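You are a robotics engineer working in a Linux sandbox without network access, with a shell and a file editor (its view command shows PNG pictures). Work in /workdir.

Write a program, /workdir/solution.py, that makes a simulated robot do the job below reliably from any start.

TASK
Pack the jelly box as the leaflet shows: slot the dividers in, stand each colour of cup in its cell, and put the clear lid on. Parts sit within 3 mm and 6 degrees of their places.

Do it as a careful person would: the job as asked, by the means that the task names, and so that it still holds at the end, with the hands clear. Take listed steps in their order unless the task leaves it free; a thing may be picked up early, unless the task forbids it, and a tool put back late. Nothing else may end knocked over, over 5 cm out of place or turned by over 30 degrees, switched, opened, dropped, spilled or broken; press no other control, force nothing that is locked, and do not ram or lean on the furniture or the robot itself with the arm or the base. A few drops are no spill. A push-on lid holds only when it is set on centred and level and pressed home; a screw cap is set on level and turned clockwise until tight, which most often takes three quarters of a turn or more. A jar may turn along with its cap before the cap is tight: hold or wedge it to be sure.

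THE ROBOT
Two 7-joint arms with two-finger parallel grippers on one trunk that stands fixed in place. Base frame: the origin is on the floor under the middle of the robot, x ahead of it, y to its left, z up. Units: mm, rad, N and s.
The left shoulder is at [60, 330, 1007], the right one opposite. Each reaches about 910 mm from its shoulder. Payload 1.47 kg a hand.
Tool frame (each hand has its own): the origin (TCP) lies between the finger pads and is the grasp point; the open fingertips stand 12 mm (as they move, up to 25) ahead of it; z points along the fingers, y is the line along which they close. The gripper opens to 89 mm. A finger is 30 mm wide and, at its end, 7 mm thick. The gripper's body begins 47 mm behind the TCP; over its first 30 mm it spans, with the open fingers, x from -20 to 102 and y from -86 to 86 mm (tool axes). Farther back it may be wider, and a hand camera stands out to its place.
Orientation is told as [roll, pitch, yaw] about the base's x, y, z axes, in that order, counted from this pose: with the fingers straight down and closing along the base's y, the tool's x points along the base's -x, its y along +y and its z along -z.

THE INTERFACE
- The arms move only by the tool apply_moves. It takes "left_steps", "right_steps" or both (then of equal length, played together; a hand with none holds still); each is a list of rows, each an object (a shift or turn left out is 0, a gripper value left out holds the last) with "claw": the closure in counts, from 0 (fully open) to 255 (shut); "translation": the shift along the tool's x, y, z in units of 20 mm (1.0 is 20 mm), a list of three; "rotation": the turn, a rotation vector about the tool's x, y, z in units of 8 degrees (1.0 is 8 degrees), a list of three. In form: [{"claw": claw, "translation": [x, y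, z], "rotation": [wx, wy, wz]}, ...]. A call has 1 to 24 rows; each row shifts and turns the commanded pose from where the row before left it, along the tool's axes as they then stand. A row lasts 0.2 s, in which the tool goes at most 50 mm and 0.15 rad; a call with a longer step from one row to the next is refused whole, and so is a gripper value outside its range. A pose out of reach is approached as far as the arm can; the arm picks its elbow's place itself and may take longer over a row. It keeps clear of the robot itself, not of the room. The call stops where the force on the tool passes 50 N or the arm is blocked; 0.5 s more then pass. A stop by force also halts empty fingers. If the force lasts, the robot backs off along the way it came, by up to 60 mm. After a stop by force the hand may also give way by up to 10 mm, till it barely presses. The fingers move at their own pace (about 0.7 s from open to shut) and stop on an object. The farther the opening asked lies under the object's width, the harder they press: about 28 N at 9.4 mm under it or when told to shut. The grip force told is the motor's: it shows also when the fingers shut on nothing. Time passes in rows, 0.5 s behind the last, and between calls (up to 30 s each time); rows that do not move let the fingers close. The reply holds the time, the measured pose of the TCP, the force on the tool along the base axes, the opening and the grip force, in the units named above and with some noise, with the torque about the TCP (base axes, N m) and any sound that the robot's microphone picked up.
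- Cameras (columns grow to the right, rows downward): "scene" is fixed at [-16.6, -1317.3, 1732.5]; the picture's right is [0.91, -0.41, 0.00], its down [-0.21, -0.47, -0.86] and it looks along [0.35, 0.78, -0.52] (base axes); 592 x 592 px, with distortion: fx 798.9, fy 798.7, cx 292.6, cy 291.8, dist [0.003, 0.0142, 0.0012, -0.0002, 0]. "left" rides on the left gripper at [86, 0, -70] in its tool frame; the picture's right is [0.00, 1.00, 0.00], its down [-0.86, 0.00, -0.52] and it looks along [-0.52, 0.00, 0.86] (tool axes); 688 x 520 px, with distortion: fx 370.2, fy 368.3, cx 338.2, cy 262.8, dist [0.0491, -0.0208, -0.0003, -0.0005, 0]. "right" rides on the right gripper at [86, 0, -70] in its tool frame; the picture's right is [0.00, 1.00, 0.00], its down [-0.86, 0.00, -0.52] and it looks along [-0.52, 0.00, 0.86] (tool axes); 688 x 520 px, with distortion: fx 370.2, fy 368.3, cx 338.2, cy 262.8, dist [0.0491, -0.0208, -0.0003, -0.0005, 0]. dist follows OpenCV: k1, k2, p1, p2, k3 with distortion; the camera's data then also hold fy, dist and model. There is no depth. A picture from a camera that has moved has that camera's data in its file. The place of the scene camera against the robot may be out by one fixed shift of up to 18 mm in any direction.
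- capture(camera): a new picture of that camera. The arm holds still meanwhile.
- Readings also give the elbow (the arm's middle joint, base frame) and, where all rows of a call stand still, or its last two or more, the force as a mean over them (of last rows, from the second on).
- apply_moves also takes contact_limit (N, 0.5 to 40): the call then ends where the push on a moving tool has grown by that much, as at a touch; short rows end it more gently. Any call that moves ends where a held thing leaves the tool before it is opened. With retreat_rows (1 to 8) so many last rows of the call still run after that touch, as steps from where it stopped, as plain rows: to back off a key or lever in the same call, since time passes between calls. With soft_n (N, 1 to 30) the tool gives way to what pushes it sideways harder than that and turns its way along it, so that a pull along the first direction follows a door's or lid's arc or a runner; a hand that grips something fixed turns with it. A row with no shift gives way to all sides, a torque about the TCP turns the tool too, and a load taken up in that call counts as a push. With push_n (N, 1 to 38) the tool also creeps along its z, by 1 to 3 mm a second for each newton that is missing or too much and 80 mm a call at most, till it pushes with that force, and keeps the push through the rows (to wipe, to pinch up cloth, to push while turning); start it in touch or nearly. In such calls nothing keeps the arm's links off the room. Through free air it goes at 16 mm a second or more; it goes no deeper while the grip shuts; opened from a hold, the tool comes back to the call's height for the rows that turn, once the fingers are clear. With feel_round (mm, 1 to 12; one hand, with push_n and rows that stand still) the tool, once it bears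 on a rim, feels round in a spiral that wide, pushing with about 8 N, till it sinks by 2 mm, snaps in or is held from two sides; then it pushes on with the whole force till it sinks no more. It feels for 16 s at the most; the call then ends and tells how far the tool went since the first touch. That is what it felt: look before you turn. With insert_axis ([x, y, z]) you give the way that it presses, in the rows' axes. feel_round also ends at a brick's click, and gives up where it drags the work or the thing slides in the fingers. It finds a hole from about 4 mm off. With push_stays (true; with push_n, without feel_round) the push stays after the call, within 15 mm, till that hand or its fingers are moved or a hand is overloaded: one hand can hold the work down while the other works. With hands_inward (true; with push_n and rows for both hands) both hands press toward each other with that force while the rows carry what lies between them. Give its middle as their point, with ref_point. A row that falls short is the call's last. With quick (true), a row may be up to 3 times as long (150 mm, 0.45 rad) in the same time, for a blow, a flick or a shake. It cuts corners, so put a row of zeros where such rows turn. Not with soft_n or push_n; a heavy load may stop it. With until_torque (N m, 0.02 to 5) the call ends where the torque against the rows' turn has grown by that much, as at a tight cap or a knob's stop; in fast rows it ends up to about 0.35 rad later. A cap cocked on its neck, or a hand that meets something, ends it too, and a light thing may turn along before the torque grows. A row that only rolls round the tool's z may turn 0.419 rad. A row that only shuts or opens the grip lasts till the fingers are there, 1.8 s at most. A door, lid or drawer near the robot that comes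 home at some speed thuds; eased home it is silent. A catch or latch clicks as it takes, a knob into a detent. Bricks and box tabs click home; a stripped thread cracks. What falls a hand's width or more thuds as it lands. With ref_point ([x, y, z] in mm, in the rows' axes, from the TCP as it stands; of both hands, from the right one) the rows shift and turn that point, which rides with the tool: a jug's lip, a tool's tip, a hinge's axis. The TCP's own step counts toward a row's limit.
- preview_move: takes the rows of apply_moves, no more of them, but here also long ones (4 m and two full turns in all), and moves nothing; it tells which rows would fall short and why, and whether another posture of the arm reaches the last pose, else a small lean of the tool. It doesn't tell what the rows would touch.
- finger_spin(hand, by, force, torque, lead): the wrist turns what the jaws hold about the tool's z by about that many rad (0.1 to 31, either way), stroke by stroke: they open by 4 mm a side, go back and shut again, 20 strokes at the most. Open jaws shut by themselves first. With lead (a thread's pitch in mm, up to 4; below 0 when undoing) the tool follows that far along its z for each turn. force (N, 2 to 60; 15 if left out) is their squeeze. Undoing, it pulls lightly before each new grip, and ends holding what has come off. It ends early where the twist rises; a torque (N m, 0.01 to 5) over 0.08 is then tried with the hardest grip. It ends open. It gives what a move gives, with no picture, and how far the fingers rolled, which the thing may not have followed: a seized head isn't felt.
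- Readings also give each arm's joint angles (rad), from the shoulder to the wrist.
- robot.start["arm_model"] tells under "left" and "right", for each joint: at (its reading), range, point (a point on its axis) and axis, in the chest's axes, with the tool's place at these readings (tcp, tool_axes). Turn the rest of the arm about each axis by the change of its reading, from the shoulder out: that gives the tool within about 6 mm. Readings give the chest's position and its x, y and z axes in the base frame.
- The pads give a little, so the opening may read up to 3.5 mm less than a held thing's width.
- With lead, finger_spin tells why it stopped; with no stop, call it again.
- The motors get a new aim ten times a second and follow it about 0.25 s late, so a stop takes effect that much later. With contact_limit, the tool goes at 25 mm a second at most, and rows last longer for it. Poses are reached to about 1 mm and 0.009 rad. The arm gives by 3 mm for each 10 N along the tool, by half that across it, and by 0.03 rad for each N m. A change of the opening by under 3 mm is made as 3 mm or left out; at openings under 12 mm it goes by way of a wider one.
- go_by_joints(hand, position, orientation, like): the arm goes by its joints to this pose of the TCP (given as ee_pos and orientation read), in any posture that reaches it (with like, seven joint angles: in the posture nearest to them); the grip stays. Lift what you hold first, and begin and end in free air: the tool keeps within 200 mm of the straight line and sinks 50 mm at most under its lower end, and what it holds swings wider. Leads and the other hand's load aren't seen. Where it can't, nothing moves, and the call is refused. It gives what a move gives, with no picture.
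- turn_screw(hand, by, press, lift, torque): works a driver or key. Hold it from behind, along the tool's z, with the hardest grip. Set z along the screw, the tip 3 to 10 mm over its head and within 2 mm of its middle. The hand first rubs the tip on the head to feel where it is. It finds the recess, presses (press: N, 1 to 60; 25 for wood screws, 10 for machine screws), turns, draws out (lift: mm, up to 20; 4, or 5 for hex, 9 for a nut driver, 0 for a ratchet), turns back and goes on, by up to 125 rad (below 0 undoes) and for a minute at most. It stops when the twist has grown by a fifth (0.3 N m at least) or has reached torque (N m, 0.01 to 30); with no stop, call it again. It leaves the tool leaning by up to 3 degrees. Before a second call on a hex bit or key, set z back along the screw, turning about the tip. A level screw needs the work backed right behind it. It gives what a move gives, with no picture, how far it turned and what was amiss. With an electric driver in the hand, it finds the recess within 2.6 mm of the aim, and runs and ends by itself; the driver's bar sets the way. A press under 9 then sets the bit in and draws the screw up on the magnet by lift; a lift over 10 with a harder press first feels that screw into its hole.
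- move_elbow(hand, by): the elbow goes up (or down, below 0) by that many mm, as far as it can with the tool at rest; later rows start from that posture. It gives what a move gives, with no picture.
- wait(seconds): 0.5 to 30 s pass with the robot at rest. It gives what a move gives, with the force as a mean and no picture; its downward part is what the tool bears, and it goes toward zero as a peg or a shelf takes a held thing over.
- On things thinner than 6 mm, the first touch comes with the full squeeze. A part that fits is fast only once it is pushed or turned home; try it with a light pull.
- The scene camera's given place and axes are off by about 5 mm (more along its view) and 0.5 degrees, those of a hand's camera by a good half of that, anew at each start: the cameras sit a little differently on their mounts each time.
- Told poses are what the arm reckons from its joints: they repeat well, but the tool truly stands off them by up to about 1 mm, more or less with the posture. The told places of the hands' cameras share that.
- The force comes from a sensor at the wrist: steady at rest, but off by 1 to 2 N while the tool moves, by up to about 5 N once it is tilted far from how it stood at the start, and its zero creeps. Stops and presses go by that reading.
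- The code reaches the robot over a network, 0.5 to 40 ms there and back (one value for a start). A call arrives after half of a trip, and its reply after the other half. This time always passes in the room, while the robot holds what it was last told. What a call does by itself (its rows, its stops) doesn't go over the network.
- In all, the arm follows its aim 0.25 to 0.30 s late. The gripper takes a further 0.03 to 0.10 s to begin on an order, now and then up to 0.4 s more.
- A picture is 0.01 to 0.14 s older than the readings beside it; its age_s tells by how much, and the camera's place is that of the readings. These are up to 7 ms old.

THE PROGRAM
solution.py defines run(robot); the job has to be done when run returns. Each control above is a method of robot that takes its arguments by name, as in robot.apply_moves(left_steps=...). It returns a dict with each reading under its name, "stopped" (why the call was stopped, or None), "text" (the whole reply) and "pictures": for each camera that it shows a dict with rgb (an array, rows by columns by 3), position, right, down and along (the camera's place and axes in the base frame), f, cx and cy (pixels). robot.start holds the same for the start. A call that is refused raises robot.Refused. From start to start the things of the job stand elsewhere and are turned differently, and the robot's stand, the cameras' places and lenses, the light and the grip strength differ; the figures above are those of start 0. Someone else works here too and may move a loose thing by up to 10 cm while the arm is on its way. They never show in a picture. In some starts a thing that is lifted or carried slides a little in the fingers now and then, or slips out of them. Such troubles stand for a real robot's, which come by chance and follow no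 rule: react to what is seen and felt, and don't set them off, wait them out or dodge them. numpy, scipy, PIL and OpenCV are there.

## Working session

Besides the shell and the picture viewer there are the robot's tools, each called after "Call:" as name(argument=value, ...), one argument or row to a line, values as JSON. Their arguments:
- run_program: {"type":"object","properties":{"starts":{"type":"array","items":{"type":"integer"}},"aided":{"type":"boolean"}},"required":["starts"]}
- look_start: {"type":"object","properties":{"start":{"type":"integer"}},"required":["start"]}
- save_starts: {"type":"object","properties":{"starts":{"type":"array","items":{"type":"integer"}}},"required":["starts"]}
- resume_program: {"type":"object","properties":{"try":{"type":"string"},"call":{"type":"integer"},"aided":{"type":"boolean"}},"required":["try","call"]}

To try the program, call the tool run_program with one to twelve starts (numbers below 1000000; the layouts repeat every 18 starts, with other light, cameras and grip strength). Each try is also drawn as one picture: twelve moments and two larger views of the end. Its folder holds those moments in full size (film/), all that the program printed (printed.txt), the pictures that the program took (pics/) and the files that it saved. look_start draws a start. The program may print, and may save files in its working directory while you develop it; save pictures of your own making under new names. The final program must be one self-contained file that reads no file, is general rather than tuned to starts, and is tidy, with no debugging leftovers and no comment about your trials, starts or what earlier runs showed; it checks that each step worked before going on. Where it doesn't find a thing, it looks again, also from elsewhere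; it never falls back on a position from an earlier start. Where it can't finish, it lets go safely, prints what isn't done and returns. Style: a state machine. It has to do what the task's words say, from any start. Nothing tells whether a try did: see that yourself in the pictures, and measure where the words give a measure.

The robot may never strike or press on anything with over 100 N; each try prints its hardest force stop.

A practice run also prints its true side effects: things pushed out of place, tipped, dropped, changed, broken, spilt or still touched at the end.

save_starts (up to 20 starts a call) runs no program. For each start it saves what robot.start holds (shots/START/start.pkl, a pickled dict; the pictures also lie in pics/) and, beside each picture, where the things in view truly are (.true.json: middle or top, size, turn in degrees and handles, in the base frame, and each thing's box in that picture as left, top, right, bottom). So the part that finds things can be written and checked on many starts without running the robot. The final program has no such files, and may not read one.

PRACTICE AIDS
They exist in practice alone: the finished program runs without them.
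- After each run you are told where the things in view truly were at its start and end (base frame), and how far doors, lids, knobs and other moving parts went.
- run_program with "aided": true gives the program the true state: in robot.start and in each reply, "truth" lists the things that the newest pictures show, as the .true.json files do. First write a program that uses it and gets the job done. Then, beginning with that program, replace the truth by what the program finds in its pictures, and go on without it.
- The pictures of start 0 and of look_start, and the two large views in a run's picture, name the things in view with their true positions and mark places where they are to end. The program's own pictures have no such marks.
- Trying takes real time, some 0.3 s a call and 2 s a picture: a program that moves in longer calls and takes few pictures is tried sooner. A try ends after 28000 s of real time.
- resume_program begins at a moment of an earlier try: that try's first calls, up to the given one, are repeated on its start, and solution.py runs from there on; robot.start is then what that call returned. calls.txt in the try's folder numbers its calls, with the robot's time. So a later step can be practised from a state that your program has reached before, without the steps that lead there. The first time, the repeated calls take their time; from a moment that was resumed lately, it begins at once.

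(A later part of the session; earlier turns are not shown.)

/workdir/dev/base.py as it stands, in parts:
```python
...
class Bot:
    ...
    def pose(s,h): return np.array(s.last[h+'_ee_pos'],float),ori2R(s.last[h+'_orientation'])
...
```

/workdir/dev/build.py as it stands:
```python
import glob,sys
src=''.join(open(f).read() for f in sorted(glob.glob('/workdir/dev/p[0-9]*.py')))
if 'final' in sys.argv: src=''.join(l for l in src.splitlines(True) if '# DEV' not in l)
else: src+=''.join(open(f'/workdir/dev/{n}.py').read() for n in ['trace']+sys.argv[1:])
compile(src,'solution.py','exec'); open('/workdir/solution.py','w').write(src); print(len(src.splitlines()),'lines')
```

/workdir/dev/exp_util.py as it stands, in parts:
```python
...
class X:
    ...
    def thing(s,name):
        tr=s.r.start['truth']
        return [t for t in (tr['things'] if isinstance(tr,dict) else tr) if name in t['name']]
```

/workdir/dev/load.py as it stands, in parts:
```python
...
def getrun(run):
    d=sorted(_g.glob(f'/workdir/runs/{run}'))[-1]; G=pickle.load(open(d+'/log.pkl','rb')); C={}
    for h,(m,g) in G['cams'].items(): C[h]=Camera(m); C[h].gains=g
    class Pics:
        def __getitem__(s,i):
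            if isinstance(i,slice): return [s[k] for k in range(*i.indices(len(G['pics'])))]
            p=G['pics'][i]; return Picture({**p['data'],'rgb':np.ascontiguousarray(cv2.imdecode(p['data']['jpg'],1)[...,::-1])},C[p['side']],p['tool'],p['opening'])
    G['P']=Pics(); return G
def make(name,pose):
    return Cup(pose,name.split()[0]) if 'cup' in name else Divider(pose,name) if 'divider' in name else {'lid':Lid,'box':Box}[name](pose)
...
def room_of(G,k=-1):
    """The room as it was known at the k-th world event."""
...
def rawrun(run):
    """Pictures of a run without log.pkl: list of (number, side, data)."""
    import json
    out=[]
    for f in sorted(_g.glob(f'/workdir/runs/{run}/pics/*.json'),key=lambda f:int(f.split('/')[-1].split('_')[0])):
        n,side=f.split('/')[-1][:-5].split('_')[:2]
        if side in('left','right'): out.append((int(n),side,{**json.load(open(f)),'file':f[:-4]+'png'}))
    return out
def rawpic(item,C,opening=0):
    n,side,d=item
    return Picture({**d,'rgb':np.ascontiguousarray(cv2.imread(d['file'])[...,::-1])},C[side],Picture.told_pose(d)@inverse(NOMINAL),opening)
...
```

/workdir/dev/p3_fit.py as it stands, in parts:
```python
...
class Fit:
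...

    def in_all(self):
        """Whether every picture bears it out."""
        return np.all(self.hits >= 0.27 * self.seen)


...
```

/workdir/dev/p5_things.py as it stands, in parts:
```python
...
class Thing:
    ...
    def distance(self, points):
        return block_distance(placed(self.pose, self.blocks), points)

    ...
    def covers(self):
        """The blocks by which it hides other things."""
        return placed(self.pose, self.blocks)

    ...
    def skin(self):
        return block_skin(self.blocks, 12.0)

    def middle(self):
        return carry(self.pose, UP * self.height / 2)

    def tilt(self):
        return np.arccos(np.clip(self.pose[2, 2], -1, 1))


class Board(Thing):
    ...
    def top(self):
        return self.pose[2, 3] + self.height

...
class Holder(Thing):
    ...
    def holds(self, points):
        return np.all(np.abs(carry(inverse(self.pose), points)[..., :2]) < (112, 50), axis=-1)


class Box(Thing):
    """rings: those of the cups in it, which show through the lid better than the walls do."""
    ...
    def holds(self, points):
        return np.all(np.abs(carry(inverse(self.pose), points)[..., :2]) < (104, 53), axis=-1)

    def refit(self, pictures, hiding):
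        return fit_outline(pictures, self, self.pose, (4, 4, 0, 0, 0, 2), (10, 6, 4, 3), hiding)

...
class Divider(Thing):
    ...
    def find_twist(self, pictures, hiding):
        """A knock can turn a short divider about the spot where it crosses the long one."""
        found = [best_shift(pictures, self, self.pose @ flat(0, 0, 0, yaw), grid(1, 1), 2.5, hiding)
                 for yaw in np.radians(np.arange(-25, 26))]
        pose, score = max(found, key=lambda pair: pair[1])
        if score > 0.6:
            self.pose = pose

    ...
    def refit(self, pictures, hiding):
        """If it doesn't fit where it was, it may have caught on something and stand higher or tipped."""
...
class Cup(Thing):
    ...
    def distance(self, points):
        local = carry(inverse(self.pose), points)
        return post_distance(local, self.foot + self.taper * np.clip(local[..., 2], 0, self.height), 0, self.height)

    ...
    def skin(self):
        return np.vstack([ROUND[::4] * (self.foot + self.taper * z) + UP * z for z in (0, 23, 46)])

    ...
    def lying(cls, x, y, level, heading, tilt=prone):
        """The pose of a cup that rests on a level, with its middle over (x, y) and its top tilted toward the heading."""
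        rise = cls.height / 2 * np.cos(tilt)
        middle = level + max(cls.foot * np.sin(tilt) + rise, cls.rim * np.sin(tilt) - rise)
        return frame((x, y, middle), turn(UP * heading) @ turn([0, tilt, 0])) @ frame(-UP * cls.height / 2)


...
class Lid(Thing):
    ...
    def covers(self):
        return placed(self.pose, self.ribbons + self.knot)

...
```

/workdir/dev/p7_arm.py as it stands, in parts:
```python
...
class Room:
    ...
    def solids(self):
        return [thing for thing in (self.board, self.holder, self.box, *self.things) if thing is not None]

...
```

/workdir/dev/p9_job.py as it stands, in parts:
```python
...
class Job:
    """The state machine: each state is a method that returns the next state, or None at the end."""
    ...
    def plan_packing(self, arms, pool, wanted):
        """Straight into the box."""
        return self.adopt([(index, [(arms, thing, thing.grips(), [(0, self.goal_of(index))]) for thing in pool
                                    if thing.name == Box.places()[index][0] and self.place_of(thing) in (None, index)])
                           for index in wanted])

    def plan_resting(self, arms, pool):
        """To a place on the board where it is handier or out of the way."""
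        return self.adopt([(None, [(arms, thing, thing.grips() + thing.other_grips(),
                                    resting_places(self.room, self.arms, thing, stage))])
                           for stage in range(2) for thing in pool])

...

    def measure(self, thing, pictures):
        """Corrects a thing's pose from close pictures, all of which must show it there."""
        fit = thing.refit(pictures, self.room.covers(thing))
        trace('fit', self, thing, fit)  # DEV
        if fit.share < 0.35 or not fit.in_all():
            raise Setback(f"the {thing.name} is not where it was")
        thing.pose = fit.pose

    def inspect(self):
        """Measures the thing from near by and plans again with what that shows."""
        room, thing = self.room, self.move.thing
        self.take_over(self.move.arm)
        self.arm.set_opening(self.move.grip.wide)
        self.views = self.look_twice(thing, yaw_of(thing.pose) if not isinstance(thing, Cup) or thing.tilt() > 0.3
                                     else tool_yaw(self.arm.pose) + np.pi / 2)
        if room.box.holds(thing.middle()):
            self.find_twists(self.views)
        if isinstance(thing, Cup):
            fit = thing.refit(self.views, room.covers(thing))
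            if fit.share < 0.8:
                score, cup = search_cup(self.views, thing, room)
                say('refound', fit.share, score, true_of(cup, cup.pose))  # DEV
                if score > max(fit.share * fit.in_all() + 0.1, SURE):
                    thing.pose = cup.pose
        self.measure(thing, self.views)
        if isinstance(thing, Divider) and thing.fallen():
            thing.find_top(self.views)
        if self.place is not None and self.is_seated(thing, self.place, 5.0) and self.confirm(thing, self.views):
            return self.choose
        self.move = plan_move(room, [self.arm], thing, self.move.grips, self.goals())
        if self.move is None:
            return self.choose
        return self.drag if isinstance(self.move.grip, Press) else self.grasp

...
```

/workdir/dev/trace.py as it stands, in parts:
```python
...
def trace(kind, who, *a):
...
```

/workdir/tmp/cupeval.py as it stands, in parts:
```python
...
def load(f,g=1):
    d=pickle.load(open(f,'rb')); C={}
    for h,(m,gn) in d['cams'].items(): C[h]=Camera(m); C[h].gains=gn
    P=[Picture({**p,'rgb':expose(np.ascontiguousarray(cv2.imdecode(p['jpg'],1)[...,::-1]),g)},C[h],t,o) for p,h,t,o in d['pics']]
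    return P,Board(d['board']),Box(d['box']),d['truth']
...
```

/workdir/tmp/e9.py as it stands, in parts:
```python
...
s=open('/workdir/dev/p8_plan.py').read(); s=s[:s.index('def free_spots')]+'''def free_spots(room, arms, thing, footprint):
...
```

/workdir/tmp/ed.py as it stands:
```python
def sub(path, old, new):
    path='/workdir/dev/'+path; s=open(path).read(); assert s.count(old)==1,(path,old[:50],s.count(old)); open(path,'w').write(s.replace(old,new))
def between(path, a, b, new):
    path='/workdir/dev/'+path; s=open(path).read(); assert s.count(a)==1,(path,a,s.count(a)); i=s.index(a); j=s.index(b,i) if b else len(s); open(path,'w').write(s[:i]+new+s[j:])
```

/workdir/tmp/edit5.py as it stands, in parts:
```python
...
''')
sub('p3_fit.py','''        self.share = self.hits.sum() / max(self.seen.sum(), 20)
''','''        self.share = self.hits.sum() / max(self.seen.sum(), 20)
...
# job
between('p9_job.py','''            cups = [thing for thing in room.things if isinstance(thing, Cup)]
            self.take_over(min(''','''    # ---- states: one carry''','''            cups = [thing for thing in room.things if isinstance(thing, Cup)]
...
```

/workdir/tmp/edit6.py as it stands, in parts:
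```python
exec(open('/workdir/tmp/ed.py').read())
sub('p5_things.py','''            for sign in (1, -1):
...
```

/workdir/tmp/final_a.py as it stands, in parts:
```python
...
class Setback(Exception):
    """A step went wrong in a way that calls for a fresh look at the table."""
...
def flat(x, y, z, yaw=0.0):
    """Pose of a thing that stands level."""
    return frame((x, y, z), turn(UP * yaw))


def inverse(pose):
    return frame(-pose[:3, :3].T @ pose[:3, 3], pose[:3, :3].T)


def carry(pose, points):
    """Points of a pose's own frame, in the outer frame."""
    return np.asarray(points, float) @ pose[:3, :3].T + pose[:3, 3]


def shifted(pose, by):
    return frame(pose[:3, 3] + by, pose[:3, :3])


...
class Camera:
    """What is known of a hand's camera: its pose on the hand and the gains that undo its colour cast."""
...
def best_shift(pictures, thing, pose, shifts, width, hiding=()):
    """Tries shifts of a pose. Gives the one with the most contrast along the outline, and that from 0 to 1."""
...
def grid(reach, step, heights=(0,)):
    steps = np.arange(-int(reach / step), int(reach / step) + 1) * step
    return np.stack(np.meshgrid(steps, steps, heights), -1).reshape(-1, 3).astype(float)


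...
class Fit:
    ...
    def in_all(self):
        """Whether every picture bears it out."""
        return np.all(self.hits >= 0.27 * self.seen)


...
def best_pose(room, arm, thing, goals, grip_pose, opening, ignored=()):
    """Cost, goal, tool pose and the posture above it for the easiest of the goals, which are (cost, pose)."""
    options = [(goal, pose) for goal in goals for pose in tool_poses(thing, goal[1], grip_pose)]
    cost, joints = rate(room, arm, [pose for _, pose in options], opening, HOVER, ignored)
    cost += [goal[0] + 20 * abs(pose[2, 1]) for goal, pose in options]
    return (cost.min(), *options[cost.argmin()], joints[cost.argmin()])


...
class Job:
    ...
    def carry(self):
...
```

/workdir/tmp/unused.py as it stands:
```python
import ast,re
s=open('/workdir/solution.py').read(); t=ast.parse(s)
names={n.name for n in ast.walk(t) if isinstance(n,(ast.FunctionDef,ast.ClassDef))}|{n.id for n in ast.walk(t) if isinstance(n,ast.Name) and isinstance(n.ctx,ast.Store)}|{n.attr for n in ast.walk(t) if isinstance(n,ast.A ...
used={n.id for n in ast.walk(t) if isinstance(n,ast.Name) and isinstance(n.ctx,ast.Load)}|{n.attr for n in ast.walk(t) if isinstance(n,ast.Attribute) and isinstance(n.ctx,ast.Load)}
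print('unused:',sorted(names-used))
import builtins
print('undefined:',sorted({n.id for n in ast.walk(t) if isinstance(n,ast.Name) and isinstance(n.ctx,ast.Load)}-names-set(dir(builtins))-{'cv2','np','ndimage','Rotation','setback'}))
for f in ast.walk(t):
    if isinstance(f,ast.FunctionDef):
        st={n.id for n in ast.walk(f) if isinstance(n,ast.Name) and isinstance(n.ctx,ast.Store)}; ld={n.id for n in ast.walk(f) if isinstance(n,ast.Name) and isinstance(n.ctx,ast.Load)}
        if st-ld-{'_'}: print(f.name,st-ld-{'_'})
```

View /workdir/tmp/m.png

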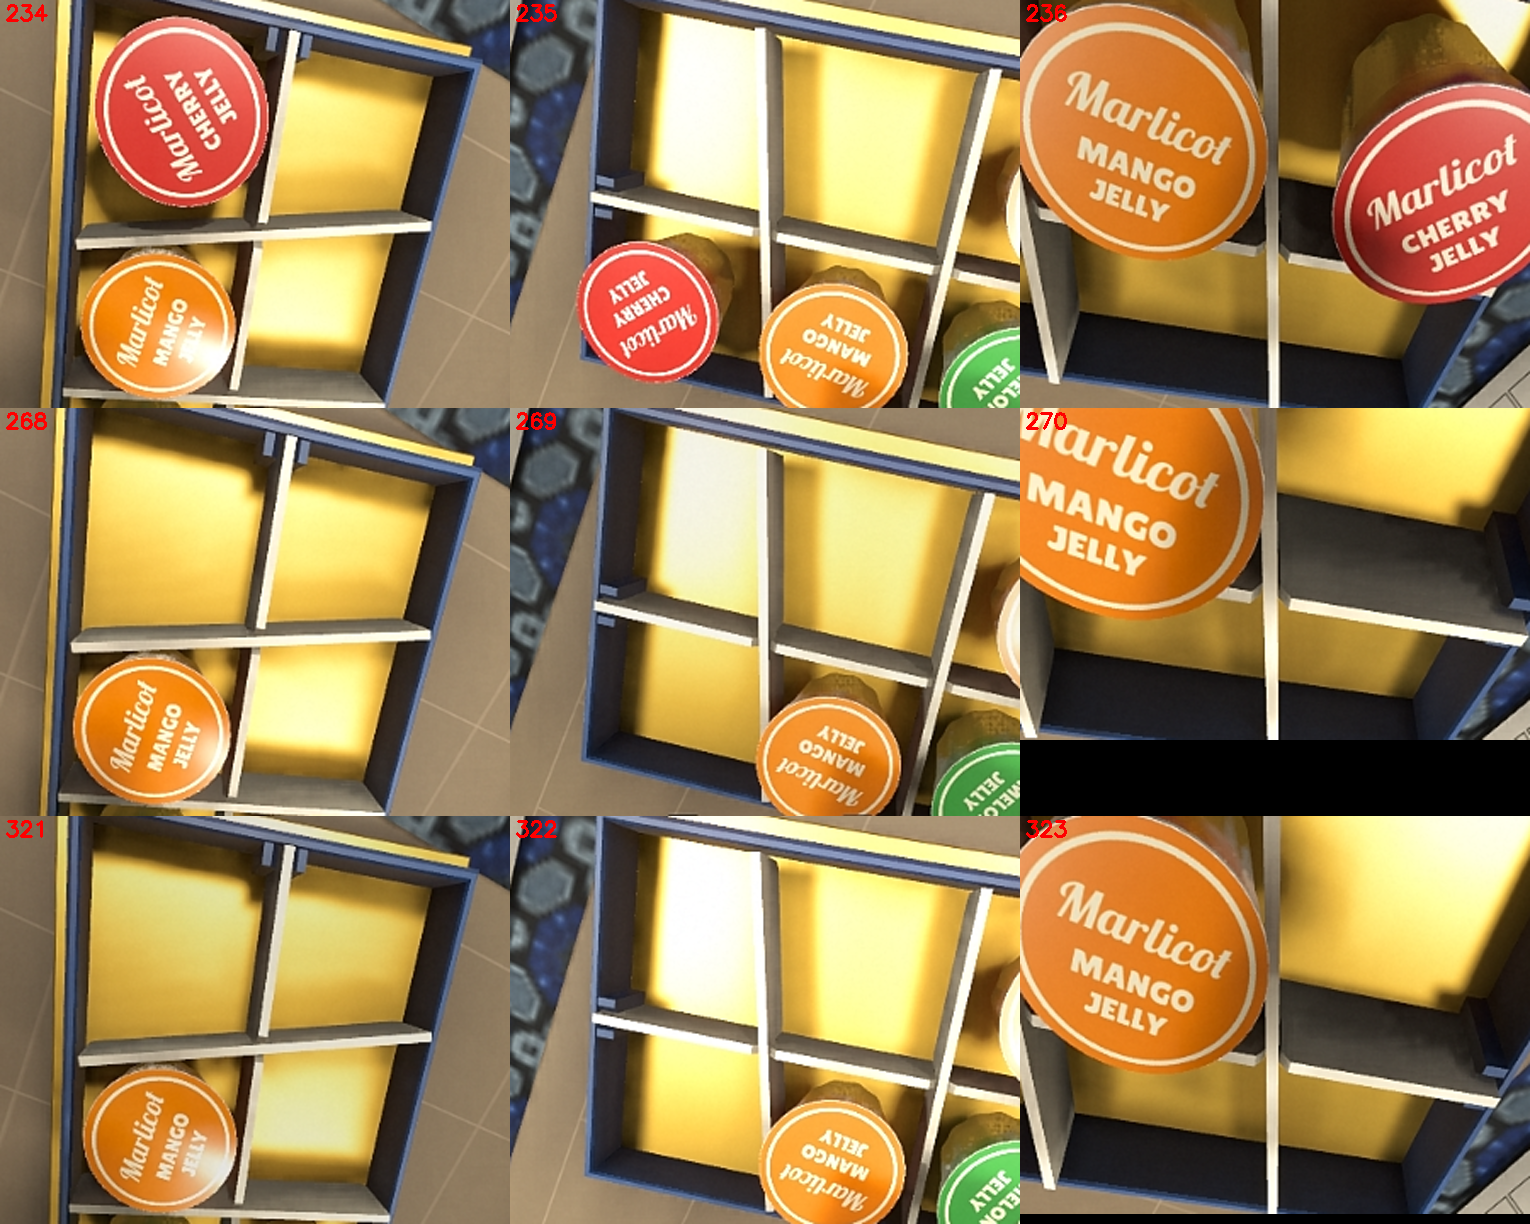

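```bash
cd /workdir; cat > tmp/p5.py <<'EOF'
exec(open('/workdir/dev/load.py').read())
R=rawrun('022_start122')[2:]; m,g,bp=pickle.load(open('tmp/c122.pkl','rb'))
places=Box.places(); box=Box(bp)
def things_of(ix): return [make(places[i][0],box.pose@places[i][1]) for i in ix]
for e in (-1.5,-1,-.7,0,.7,1,1.5):
  C={'left':Camera(shifted(m,[0,e,0]))}; C['left'].gains=g
  for idx,cups in (((234,235,236),(4,5,6,7,8,9)),((268,269,270),(4,5,6,8,9)),((321,322,323),(4,5,6,8,9))):
    P=[rawpic(R[i],C,22) for i in idx]
    hid=box.covers()+[k for t in things_of((0,1,2)+cups) for k in t.covers()]
    d=Divider(box.pose@places[3][1],'short divider'); d.find_twist(P[:2],hid)
    d.pose=d.refit(P[:2],hid).pose; f=d.refit(P,hid)
    print(e,idx[0],(f.hits/f.seen).round(2).tolist(),f.in_all(),[round(float(best_shift([p],d,f.pose,grid(2.5,.5),2.0,hid)[1]),2) for p in P],
          'moved 8mm',[round(float(best_shift([p],d,f.pose@flat(0,8,0),grid(2.5,.5),2.0,hid)[1]),2) for p in P],carry(inverse(bp),f.pose[:3,3]))
EOF
python3 tmp/p5.py
```

```text
-1.5 234 [0.8, 0.78, 0.02] False [1.0, 0.92, 0.99] moved 8mm [0.36, 0.33, 0.15] [49.6  1.4  6.5]
-1.5 268 [0.9, 0.93, 0.02] False [1.0, 0.94, 0.99] moved 8mm [0.4, 0.23, 0.11] [49.9  0.5  5.7]
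-1.5 321 [0.95, 0.73, 0.02] False [1.0, 0.9, 0.99] moved 8mm [0.36, 0.21, 0.08] [49.6  1.2  5. ]
-1 234 [0.98, 0.65, 0.12] False [1.0, 0.95, 1.0] moved 8mm [0.32, 0.34, 0.22] [49.2  2.2  5.1]
-1 268 [0.98, 0.7, 0.11] False [1.0, 0.93, 1.0] moved 8mm [0.4, 0.23, 0.19] [49.3  2.   4.4]
-1 321 [1.0, 0.79, 0.15] False [1.0, 0.93, 0.99] moved 8mm [0.36, 0.23, 0.17] [49.3  1.6  4.3]
-0.7 234 [0.88, 0.9, 0.63] True [1.0, 0.95, 1.0] moved 8mm [0.22, 0.24, 0.27] [49.2  1.2  4.3]
-0.7 268 [0.98, 0.85, 0.18] False [1.0, 0.96, 1.0] moved 8mm [0.38, 0.26, 0.2] [49.3  1.4  3.7]
-0.7 321 [1.0, 0.88, 0.57] True [1.0, 0.92, 0.99] moved 8mm [0.33, 0.26, 0.19] [49.3  1.2  4. ]
0 234 [0.98, 0.63, 0.98] True [1.0, 0.95, 1.0] moved 8mm [0.22, 0.34, 0.29] [49.2  1.2  4. ]
0 268 [0.88, 0.93, 0.81] True [1.0, 0.95, 1.0] moved 8mm [0.33, 0.24, 0.21] [49.3  0.   1.5]
0 321 [1.0, 0.46, 0.94] True [1.0, 0.93, 0.99] moved 8mm [0.28, 0.36, 0.21] [49.3  0.9  3.5]
0.7 234 [0.89, 0.93, 0.0] False [0.97, 0.93, 0.99] moved 8mm [0.22, 0.25, 0.25] [48.6  0.8  0.8]
0.7 268 [0.79, 0.93, 0.0] False [0.91, 0.95, 1.0] moved 8mm [0.29, 0.26, 0.25] [48.9 -0.  -0.4]
0.7 321 [0.89, 0.86, 0.02] False [0.96, 0.9, 0.99] moved 8mm [0.26, 0.28, 0.25] [48.7  0.5  0.5]
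1 234 [0.89, 0.95, 0.02] False [0.89, 0.93, 0.93] moved 8mm [0.21, 0.26, 0.23] [48.4  0.6 -0.3]
1 268 [0.79, 0.93, 0.0] False [0.92, 0.95, 0.85] moved 8mm [0.29, 0.27, 0.21] [48.7 -0.1 -1.2]
1 321 [0.89, 0.88, 0.0] False [0.92, 0.89, 0.85] moved 8mm [0.24, 0.27, 0.18] [48.5  0.4 -0.8]
1.5 234 [0.09, 0.38, 0.09] False [0.23, 0.22, 0.11] moved 8mm [0.24, 0.27, 0.2] [50.3 -0.2 14.3]
1.5 268 [0.19, 0.2, 0.15] False [0.18, 0.23, 0.2] moved 8mm [0.2, 0.14, 0.23] [50.3 -0.8 31.4]
1.5 321 [0.09, 0.29, 0.2] False [0.12, 0.2, 0.17] moved 8mm [0.21, 0.22, 0.27] [49.9  2.1  2.9]
```

```bash
cd /workdir; python3 - <<'EOF'
exec(open('/workdir/tmp/ed.py').read())
between('p9_job.py','    def measure(self, thing, pictures):','    def inspect(self):','''    def measure(self, thing, pictures):
        """Corrects a thing's pose from close pictures, all of which must show it there, give or take the camera's error."""
        hiding = self.room.covers(thing)
        fit = thing.refit(pictures, hiding)
        trace('fit', self, thing, fit)  # DEV
        if fit.share < 0.35 or any(best_shift([picture], thing, fit.pose, grid(2.5, 0.5), 2.0, hiding)[1] < 0.75
                                   for picture, agrees in zip(pictures, fit.agreed()) if not agrees):
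            raise Setback(f"the {thing.name} is not where it was")
        thing.pose = fit.pose

''')
sub('p3_fit.py','''    def in_all(self):
        """Whether every picture bears it out."""
        return np.all(self.hits >= 0.27 * self.seen)''','''    def agreed(self):
        """Which of the pictures bear it out."""
        return self.hits >= 0.27 * self.seen''')
EOF
grep -n "in_all" dev/p*.py; cat tmp/n2.py; cat dev/p8_plan.py
```

```text
dev/p6_find.py:311:            found.append((fit.share * fit.in_all() * colour_agrees(pictures, cup), cup))
dev/p9_job.py:325:                if score > max(fit.share * fit.in_all() + 0.1, SURE):
import sys,time
exec(open('/workdir/dev/load.py').read())
G=getrun('019_start39'); room,arms,P=room_of(G,4)
print([(t.name,carry(inverse(room.box.pose),t.middle()).round().tolist()) for t in room.things])
job=Job.__new__(Job); job.room,job.arms=room,arms
base=[t for t in room.things if not(t.name=='purple cup' and room.box.holds(t.middle()))]
def test(mid,tilt,head):
    pose=room.box.pose@frame(mid,turn(UP*np.radians(head))@turn([0,np.radians(tilt),0]))@frame(-UP*23)
    pose[:3,:3]=turn(UP*np.arctan2(pose[1,2],pose[0,2]))@turn([0,np.radians(tilt),0]); 
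    cup=Cup(pose,'purple'); room.things=base+[cup]; t=time.time()
    best=[]
    for g in cup.grips()+cup.other_grips():
        c=min(best_pose(room,a,cup,[(0,cup.pose)],g.pose,g.wide)[0] for a in arms)
        if np.isfinite(c): best.append(round(g.cost))
    ok=job.plan_resting(arms,[cup])
    print(mid,tilt,head,'grips',best[:8],len(best),'rest',ok and (round(job.move.grip.cost),round(job.move.cost),round(np.degrees(Cup(job.move.goals[0][1],'red').tilt()))),f'{time.time()-t:.0f}s',flush=True)

for head in (0,90,180,270,45):
    c=np.array([np.cos(np.radians(head)),np.sin(np.radians(head))])
    test((*(np.array([75.7,-25.2])-c*5).round(1),33),131,head)
    test((*(np.array([25.2,-25.2])-c*5).round(1),33),131,head)
test((75.7,-25.2,27),180,0)
test((25.2,-25.2,27),180,0)


# ---------------------------------------------------------------- choosing grips, viewpoints and routes

HOVER = 65.0


def rate(room, arm, poses, opening, hover=0.0, ignored=()):
    """The cost of working at each tool pose (inf where the arm can't), and the postures `hover` mm above them."""
    poses = np.array(poses).reshape(-1, 4, 4)
    cost, joints = np.full(len(poses), np.inf), np.zeros((len(poses), 7))
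    fit = np.flatnonzero((poses[:, 2, 2] < -0.3) & (np.linalg.norm(poses[:, :3, 3] - arm.linkage.shoulder, axis=1) < 950))
    spare = room.hand_room(arm, poses[fit], opening, ignored) if len(fit) else np.zeros(0)
    fit, spare = fit[spare > 0], spare[spare > 0]
    if len(fit):
        low, reached = arm.linkage.solve(poses[fit])
        joints[fit], reached_above = arm.linkage.solve(raised(poses[fit], hover), low)
        spare = np.minimum(spare, room.arm_room(arm, low))
        strain = 25 * ramp(np.minimum(low[:, 3], joints[fit, 3]), 1.0, 0.55) + 10 * np.abs(low[:, 2])
        travel = np.abs(joints[fit] - arm.joints).max(1)
        cost[fit] = np.where(reached & reached_above & (spare > 0), strain + travel + 25 / (spare.clip(0) + 1), np.inf)
    return cost, joints


def route(room, arm, goal):
    """Postures that lead to the posture `goal` clear of the room, as low as may be."""
    load = None if arm.load is None else carry(arm.load_pose, arm.load.skin())
    ends = np.array([arm.joints, goal])
    end_poses = arm.linkage.forward(ends)[0]

    def spare(joints):
        poses = arm.linkage.forward(joints)[0]
        return np.minimum(room.hand_room(arm, poses, arm.opening, (arm.load,), load), room.arm_room(arm, joints)).min()

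    needed = min(spare(ends) - 1, 10)
    for lift in (None, 0, 30, 70, 120, 200, 280):
        stops = ends
        if lift is not None:
            above = end_poses.copy()
            inward = arm.linkage.shoulder[:2] - above[:, :2, 3]
            above[:, 2, 3] = above[:, 2, 3].max() + lift
            above[:, :2, 3] += inward * np.clip(1 - 450 / np.linalg.norm(inward, axis=1, keepdims=True), 0, 1) * lift / 280
            middle, reached = arm.linkage.solve(above, ends)
            if not reached.all():
                continue
            stops = np.array([ends[0], *middle, ends[1]])
        legs = [(a, b) for a, b in zip(stops, stops[1:]) if np.abs(b - a).max() > 0.003]
        if all(spare(np.linspace(a, b, int(np.abs(b - a).max() / 0.06) + 3)) >= needed for a, b in legs):
            stride = np.array([0.7, 0.7, 0.7, 0.7, 1.2, 1.2, 2.0])
            return [stop for a, b in legs for stop in np.linspace(a, b, int((np.abs(b - a) / stride).max()) + 2)[1:]]
    raise Setback(f"no clear way for the {arm.side} arm")


def travel(room, arm, goal):
    for joints in route(room, arm, goal):
        arm.swing(joints)


def viewpoint(room, arm, target, spot=(24, 0, 120), yaw=None, period=2 * np.pi, ignored=()):
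    """A posture in which the target is in plain view at `spot` of the tool's frame, if possible with this yaw."""
    radial = target - arm.linkage.shoulder
    sideways = np.array([radial[1], -radial[0], 0]) / np.hypot(radial[0], radial[1])
    yaws = np.radians(np.arange(0, 360, 15)) + (yaw or 0.0)
    best = (np.inf, None)
    for back, tilt in ((0, 0), (0, 12), (50, 0), (0, 24), (50, 24), (0, 36), (0, -15), (50, 36), (120, 24), (120, 45)):
        extra = abs(tilt) * 0.7 + back * 0.3
        if extra > best[0]:
            continue
        poses = np.array([frame(target, turn(sideways * np.radians(tilt)) @ pointing(each)) @ frame(-(spot + UP * back))
                          for each in yaws])
        cost, joints = rate(room, arm, poses, arm.opening)
        eyes = (poses @ arm.camera.mount)[:, :3, 3]
        sight = target + (eyes - target)[:, None] * np.linspace(0.25, 1, 16)[:, None]
        cost[room.distance(sight, ignored).min(1) < 12] = np.inf
        cost += extra + (0 if yaw is None else np.degrees(np.abs(wrap(yaws - yaw, period))))
        if cost.min() < best[0]:
            best = (cost.min(), joints[cost.argmin()])
    return best[1]


class Move:
    """One carry: the arm takes the thing with the best of some grips and brings it to one of the goals."""

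    def __init__(self, cost, arm, thing, grip, grips, goals):
        self.cost, self.arm, self.thing, self.grip, self.grips, self.goals = cost, arm, thing, grip, grips, goals


def tool_poses(thing, pose, grip_pose):
    """The ways to hold a thing at a pose with a grip: one for each spin in which the thing looks the same."""
    return np.array([pose @ flat(0, 0, 0, spin) @ grip_pose for spin in thing.spins(pose)])


def best_pose(room, arm, thing, goals, grip_pose, opening, ignored=()):
    """Cost, goal, tool pose and the posture above it for the easiest of the goals, which are (cost, pose)."""
    options = [(goal, pose) for goal in goals for pose in tool_poses(thing, goal[1], grip_pose)]
    cost, joints = rate(room, arm, [pose for _, pose in options], opening, HOVER, ignored)
    cost += [goal[0] + 20 * abs(pose[2, 1]) for goal, pose in options]
    return (cost.min(), *options[cost.argmin()], joints[cost.argmin()])


def plan_move(room, arms, thing, grips, goals):
    """The easiest way to carry a thing to one of the goals, or None."""
    best = None
    for grip in sorted(grips, key=lambda grip: grip.cost) if goals else ():
        for arm in arms:
            cost = grip.cost + 6 * arm.parked
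            for poses, opening, ignored in (([(0, thing.pose)], grip.wide, ()), (goals, grip.loose, (thing,))):
                if cost < (best.cost if best else np.inf):
                    cost += best_pose(room, arm, thing, poses, grip.pose, opening, ignored)[0]
            if cost < (best.cost if best else np.inf):
                best = Move(cost, arm, thing, grip, grips, goals)
    return best


def free_spots(room, arms, thing, footprint, berth):
    """Places on the board that have room for a footprint (points round the place), well spread: (cost, x, y).

    They leave `berth` mm more round a fallen divider, for the fingers."""
    board = room.board
    points = carry(board.pose, grid(board.half[0], 10.0, [board.height + 10]))
    points = points[board.inset(points[:, None] + footprint).min(1) > -thing.overhang]
    obstacles = [solid for solid in (*room.solids(), room.clutter) if solid is not board and solid is not thing]
    spare = np.min([[solid.distance(points + step) - berth * (isinstance(solid, Divider) and solid.fallen())
                     for solid in obstacles] for step in footprint], axis=(0, 1))
    packer = min(arms, key=lambda arm: np.linalg.norm(arm.linkage.shoulder - room.box.pose[:3, 3]))
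    reach = np.linalg.norm(points[:, :2] - packer.linkage.shoulder[:2], axis=1)
    cost = np.where(spare > 10, 0.3 * (45 - spare).clip(0) + 0.3 * (reach - 620).clip(0)
                    + 0.02 * np.linalg.norm(points - thing.middle(), axis=1), np.inf)
    spots = []
    while np.isfinite(cost).any() and len(spots) < 14:
        point = points[cost.argmin()]
        spots.append((cost.min(), point[0], point[1]))
        cost[np.linalg.norm(points - point, axis=1) < 50] = np.inf
    return spots


def resting_places(room, arms, thing, stage):
    """Goals on the board, the choicest at stage 0."""
    if isinstance(thing, Cup):
        return cup_places(room, arms, thing, stage)
    goals = []
    for yaw in yaw_of(room.board.pose) + np.array([0, np.pi / 2]):
        footprint = carry(flat(0, 0, 0, yaw), grid(1, 1 / 3) * thing.blocks[0][1])
        spots = free_spots(room, arms, thing, footprint, (30, 10)[stage])
        goals += [(cost, flat(x, y, room.board.top(), yaw)) for cost, x, y in spots]
    return goals


def cup_places(room, arms, cup, stage):
    """Upright at first; else laid down so that it can be stood up next; out of the box, even upside down."""
    level, spots = room.board.top(), free_spots(room, arms, cup, ROUND[::6] * (24, 36)[stage], 30)
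    if not stage or not spots:
        return [(cost, flat(x, y, level)) for cost, x, y in spots]
    laid = [(cost, Cup.lying(x, y, level, heading)) for cost, x, y in spots for heading in np.radians(np.arange(0, 360, 30))]
    righting = cup.other_grips()[0]
    poses = [pose @ righting.pose for _, pose in laid]
    costs = np.min([rate(room, arm, poses, righting.wide, HOVER, (cup,))[0] for arm in arms], axis=0)
    goals = [(cost + more, pose) for (cost, pose), more in zip(laid, costs) if np.isfinite(more)]
    return goals + [(cost + 200, Cup.lying(x, y, level, 0, np.pi)) for cost, x, y in spots if room.box.holds(cup.middle())]


def open_ground(room, arm, thing):
    """Goals to which a divider that lies flat can be dragged straight, and where its edges can be pinched."""
    if abs(thing.pose[2, 1]) < 0.95:
        return []
    goals, heading = [], flat(0, 0, 0, yaw_of(thing.pose))
    rim = carry(thing.pose, thing.skin()) * [1, 1, 0] + UP * (thing.middle()[2] + 2)
    least = min(room.distance(rim, (thing,)).min() - 0.7, 1.5)
    for way in sorted(carry(heading, grid(1, 1 / 8) * [200, 56, 0]), key=np.linalg.norm):
        path = np.linspace(0, 1, 16)[:, None] * way
        level = np.ptp(room.distance(thing.middle() + path, (thing,))) < 2
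        if level and len(goals) < 12 and room.distance(rim + path[:, None], (thing,)).min() > least:
            goal = shifted(thing.pose, way)
            poses = np.vstack([tool_poses(thing, goal, pinch.pose) for pinch in thing.pinches()])
            cost = rate(room, arm, poses, 45, HOVER, (thing,))[0].min()
            if np.isfinite(cost):
                goals.append((cost + 0.05 * np.linalg.norm(way), goal))
    return goals


def meeting_places(room, giver):
    """Goals in the air between the arms, where a divider slants with its top edge toward the other hand."""
    slant = frame(axes=turn([giver.outward * np.pi / 4, 0, 0]))
    return [(0, flat(x, 0, room.floor + 125, np.radians(yaw) * giver.outward) @ slant) for x in (460, 520) for yaw in (0, -25)]
```

```bash
cd /workdir; sed -i 's/fit\.in_all()/fit.agreed().all()/' dev/p6_find.py dev/p9_job.py; grep -n "agreed()" dev/p*.py; cat > tmp/p6.py <<'EOF'
import sys,time
exec(open('/workdir/dev/load.py').read())
def chain(job,cup):
    steps=[]; start=cup.pose
    index=[i for i,(n,_) in enumerate(Box.places()) if n==cup.name]
    for k in range(4):
        if job.plan_packing(job.arms,[cup],index): steps.append('PACK'); break
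        if not job.plan_resting(job.arms,[cup]): steps.append('STUCK'); break
        m=job.move; _,(_,goal),_,_=best_pose(job.room,m.arm,cup,m.goals,m.grip.pose,m.grip.loose,(cup,))
        cup.pose=goal; steps.append(f'{m.arm.side[0]}{m.grip.cost:.0f}->{np.degrees(cup.tilt()):.0f}')
    cup.pose=start
    return steps
rng=np.random.default_rng(int(sys.argv[1]))
for run in sys.argv[2:]:
    G=getrun(run); room,arms,P=room_of(G,0); job=Job.__new__(Job); job.room,job.arms=room,arms; t=time.time()
    for cup in [t for t in room.things if isinstance(t,Cup) and t.tilt()>.5]:
        print(run,cup.name,cup.middle(),chain(job,cup),flush=True)
    cup=[t for t in room.things if isinstance(t,Cup)][0]
    for k in range(5):
        while True:
            x,y,_=carry(room.board.pose,np.r_[rng.uniform(-1,1,2)*(room.board.half-30),0]); pose=Cup.lying(x,y,room.board.top(),rng.uniform(0,6.28))
            sk=carry(pose,cup.skin())
            if not room.box.holds(sk).any() and min(s.distance(sk).min() for s in room.solids() if s is not cup and s is not room.board)>2: break
        cup.pose=pose; print('   random',cup.middle(),chain(job,cup),flush=True)
    print(f'{time.time()-t:.0f}s')
EOF
(timeout 500 python3 tmp/p6.py 0 013_start7 017_start10 017_start11 > tmp/p6a.txt 2>&1 &  timeout 500 python3 tmp/p6.py 1 017_start13 013_start14 017_start15 > tmp/p6b.txt 2>&1; wait); cat tmp/p6a.txt tmp/p6b.txt
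```

```text
dev/p6_find.py:311:            found.append((fit.share * fit.agreed().all() * colour_agrees(pictures, cup), cup))
dev/p9_job.py:307:                                   for picture, agrees in zip(pictures, fit.agreed()) if not agrees):
dev/p9_job.py:325:                if score > max(fit.share * fit.agreed().all() + 0.1, SURE):
013_start7 purple cup [791.  149.  775.8] ['l120->84', 'r40->0', 'PACK']
013_start7 orange cup [428.  143.  775.8] ['l40->0', 'PACK']
   random [532.7 259.4 784.7] ['l45->0', 'PACK']
   random [562.7 290.9 784.7] ['l140->84', 'r40->0', 'PACK']
   random [599.4 111.9 784.7] ['l60->84', 'r57->0', 'PACK']
   random [668.1 228.4 784.7] ['l40->0', 'PACK']
   random [667.2 163.5 784.7] ['l60->84', 'r57->0', 'PACK']
214s
017_start10 green cup [329.  395.  776.3] ['l60->84', 'l40->0', 'PACK']
017_start10 orange cup [524.  530.  776.3] ['l40->0', 'PACK']
   random [594.9 407.8 785.2] ['l40->0', 'PACK']
   random [398.7 404.8 785.2] ['l40->0', 'PACK']
   random [395.6 360.8 785.2] ['l40->0', 'PACK']
   random [408.9 318.2 785.2] ['l40->0', 'PACK']
   random [503.3 287.8 785.2] ['l65->84', 'l40->0', 'PACK']
104s
017_start11 green cup [464.  431.  776.1] ['l40->0', 'PACK']
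017_start11 green cup [329.  260.  776.1] ['r45->0', 'PACK']
   random [571.6 285.5 785. ] ['STUCK']
   random [493.7 232.7 785. ] ['l40->0', 'PACK']
   random [429.7 -40.  785. ] ['l60->84', 'l40->0', 'PACK']
   random [539.5 335.  785. ] ['l40->0', 'PACK']
   random [527.3 241.1 785. ] ['l45->0', 'PACK']
91s
017_start13 green cup [623.  431.  776.4] ['l40->0', 'PACK']
017_start13 red cup [377.  164.  776.4] ['l40->0', 'PACK']
   random [453.5  17.6 785.3] ['r40->0', 'PACK']
   random [600.7 318.8 785.3] ['l40->0', 'PACK']
   random [578.2 235.4 785.3] ['l40->0', 'PACK']
   random [505.7 327.9 785.3] ['l40->0', 'PACK']
   random [531.3 200.3 785.3] ['l40->0', 'PACK']
68s
013_start14 green cup [521.  275.  776.3] ['l40->0', 'PACK']
   random [777.2 305.9 785.2] ['l75->84', 'l40->0', 'PACK']
   random [619.8 357.6 785.2] ['l65->84', 'l40->0', 'PACK']
   random [787.  427.7 785.2] ['l52->0', 'PACK']
   random [617.7 333.8 785.2] ['STUCK']
   random [806.9 336.3 785.2] ['l70->84', 'l40->0', 'PACK']
127s
017_start15 purple cup [431.  296.  776.5] ['l40->0', 'PACK']
017_start15 orange cup [419.   53.  776.5] ['r40->0', 'PACK']
017_start15 red cup [539.  485.  776.5] ['l40->0', 'PACK']
   random [683.6 201.  785.4] ['l40->0', 'PACK']
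   random [578.8 322.1 785.4] ['l60->84', 'l40->0', 'PACK']
   random [600.6 -40.5 785.4] ['l40->0', 'PACK']
   random [695.1 205.6 785.4] ['STUCK']
   random [622.4 -24.4 785.4] ['l45->0', 'PACK']
186s
```

```bash
cd /workdir; python3 dev/build.py final; python3 tmp/unused.py; awk 'length>130' solution.py; python3 -c "import ast;ast.parse(open('solution.py').read())"; grep -n "DEV\|say(\|trace(" solution.py; wc -l solution.py; cp solution.py tmp/final_b.py; sed -n 1,22p solution.py; grep -n "def refit_held" -A28 solution.py | sed -n 34,70p; pgrep -af python
```

```text
2277 lines
unused: ['_']
undefined: []
2277 solution.py
"""Packs the jelly box as the leaflet shows: the long divider, the short ones, two rows of cups, the lid.

The hands' cameras survey the table and are calibrated on the box. Then each part is measured from near by, carried,
aligned over its place, lowered by feel and looked at again. After a setback the table is surveyed afresh.
The state machine is the class Job at the end. Units: mm, rad and N; poses are 4 x 4 matrices in the base frame.
"""

import cv2
import numpy as np
from scipy import ndimage
from scipy.spatial.transform import Rotation

UP = np.array([0.0, 0.0, 1.0])
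TOOL_DOWN = np.diag([-1.0, 1.0, -1.0])
CORNERS = np.array(np.meshgrid([-1, 1], [-1, 1], [-1, 1])).reshape(3, -1).T


class Setback(Exception):
    """A step went wrong in a way that calls for a fresh look at the table."""


# ---------------------------------------------------------------- rigid poses
891-        sight = carry(inverse(top), picture.eye[:3, 3]) * [1, 0, 1]
892-        sight /= np.linalg.norm(sight)
893-        if sight[2] < 0.3:
894-            return Fit(self.pose, [0], [0])
895-        steps = np.meshgrid(np.arange(-14, 14.1, 0.5), np.arange(-3, 3.1, 0.5), np.arange(-12, 13, 2))
896-        slides = np.reshape(steps, (3, -1)).T @ [np.cross([0, 1, 0], sight), [0, 1, 0], sight]
897-        ring, found = Ring(np.zeros(3), True), []
898-        for swing in np.radians([0, -6, 6, -12, 12, -18, 18, -24, 24] if sight[2] < 0.95 else [0]):
899-            axes = turn([0, swing, 0])
900-            circles = [carry(top, ring.at(share)[::2] @ axes.T + slides[:, None]) for share in (-0.5, 0.5, 1.5)]
901-            inside, on, outside = [whiteness(picture.colours(picture.project(circle))) for circle in circles]
902-            scores = np.tanh((on - np.maximum(inside, outside)) / 0.2).mean(1)
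903-            found.append((scores.max() - 0.2 * (swing != 0), swing != 0, top @ frame(slides[scores.argmax()], axes)))
904-            if found[0][0] > 0.8:
905-                break
906-        score, swung, start = max(found, key=lambda option: option[0])
907-        if score < 0.4:
908-            return Fit(self.pose, [0], [0])
909-        fit = fit_outline([picture], ring, start, (2, 1, 2, 0, 3 * swung, 0), (2, 2))
910-        # Its distance shows only roughly, and as a rule it slides straight down.
911-        seen = inverse(top) @ fit.pose
912-        fit.pose = top @ shifted(seen, -np.clip(seen[0, 3] / sight[0], -4, 4) * sight) @ frame(-UP * self.height)
913-        return fit
914-
915-    def body_cue(self, colours):
916-        return likeness(colours, self.colour)
--
1002:    def refit_held(self, picture):
1003-        return fit_outline([picture], self, self.pose, (3, 3, 3, 4, 4, 5), (16, 10, 5, 3))
1004-
1005-    def cue(self, colours):
1006-        return np.log((colours[..., 0] + 12) / (colours[..., 1] + 12))
1007-
1008-    def outlines(self, eye):
1009-        points, tangents, outward = block_outline(self.ribbons, eye)
1010-        free = ~behind(self.knot, eye, points + 3 * outward, True)
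1011-        return [(self.cue, (points[free], tangents[free], outward[free]))]
```

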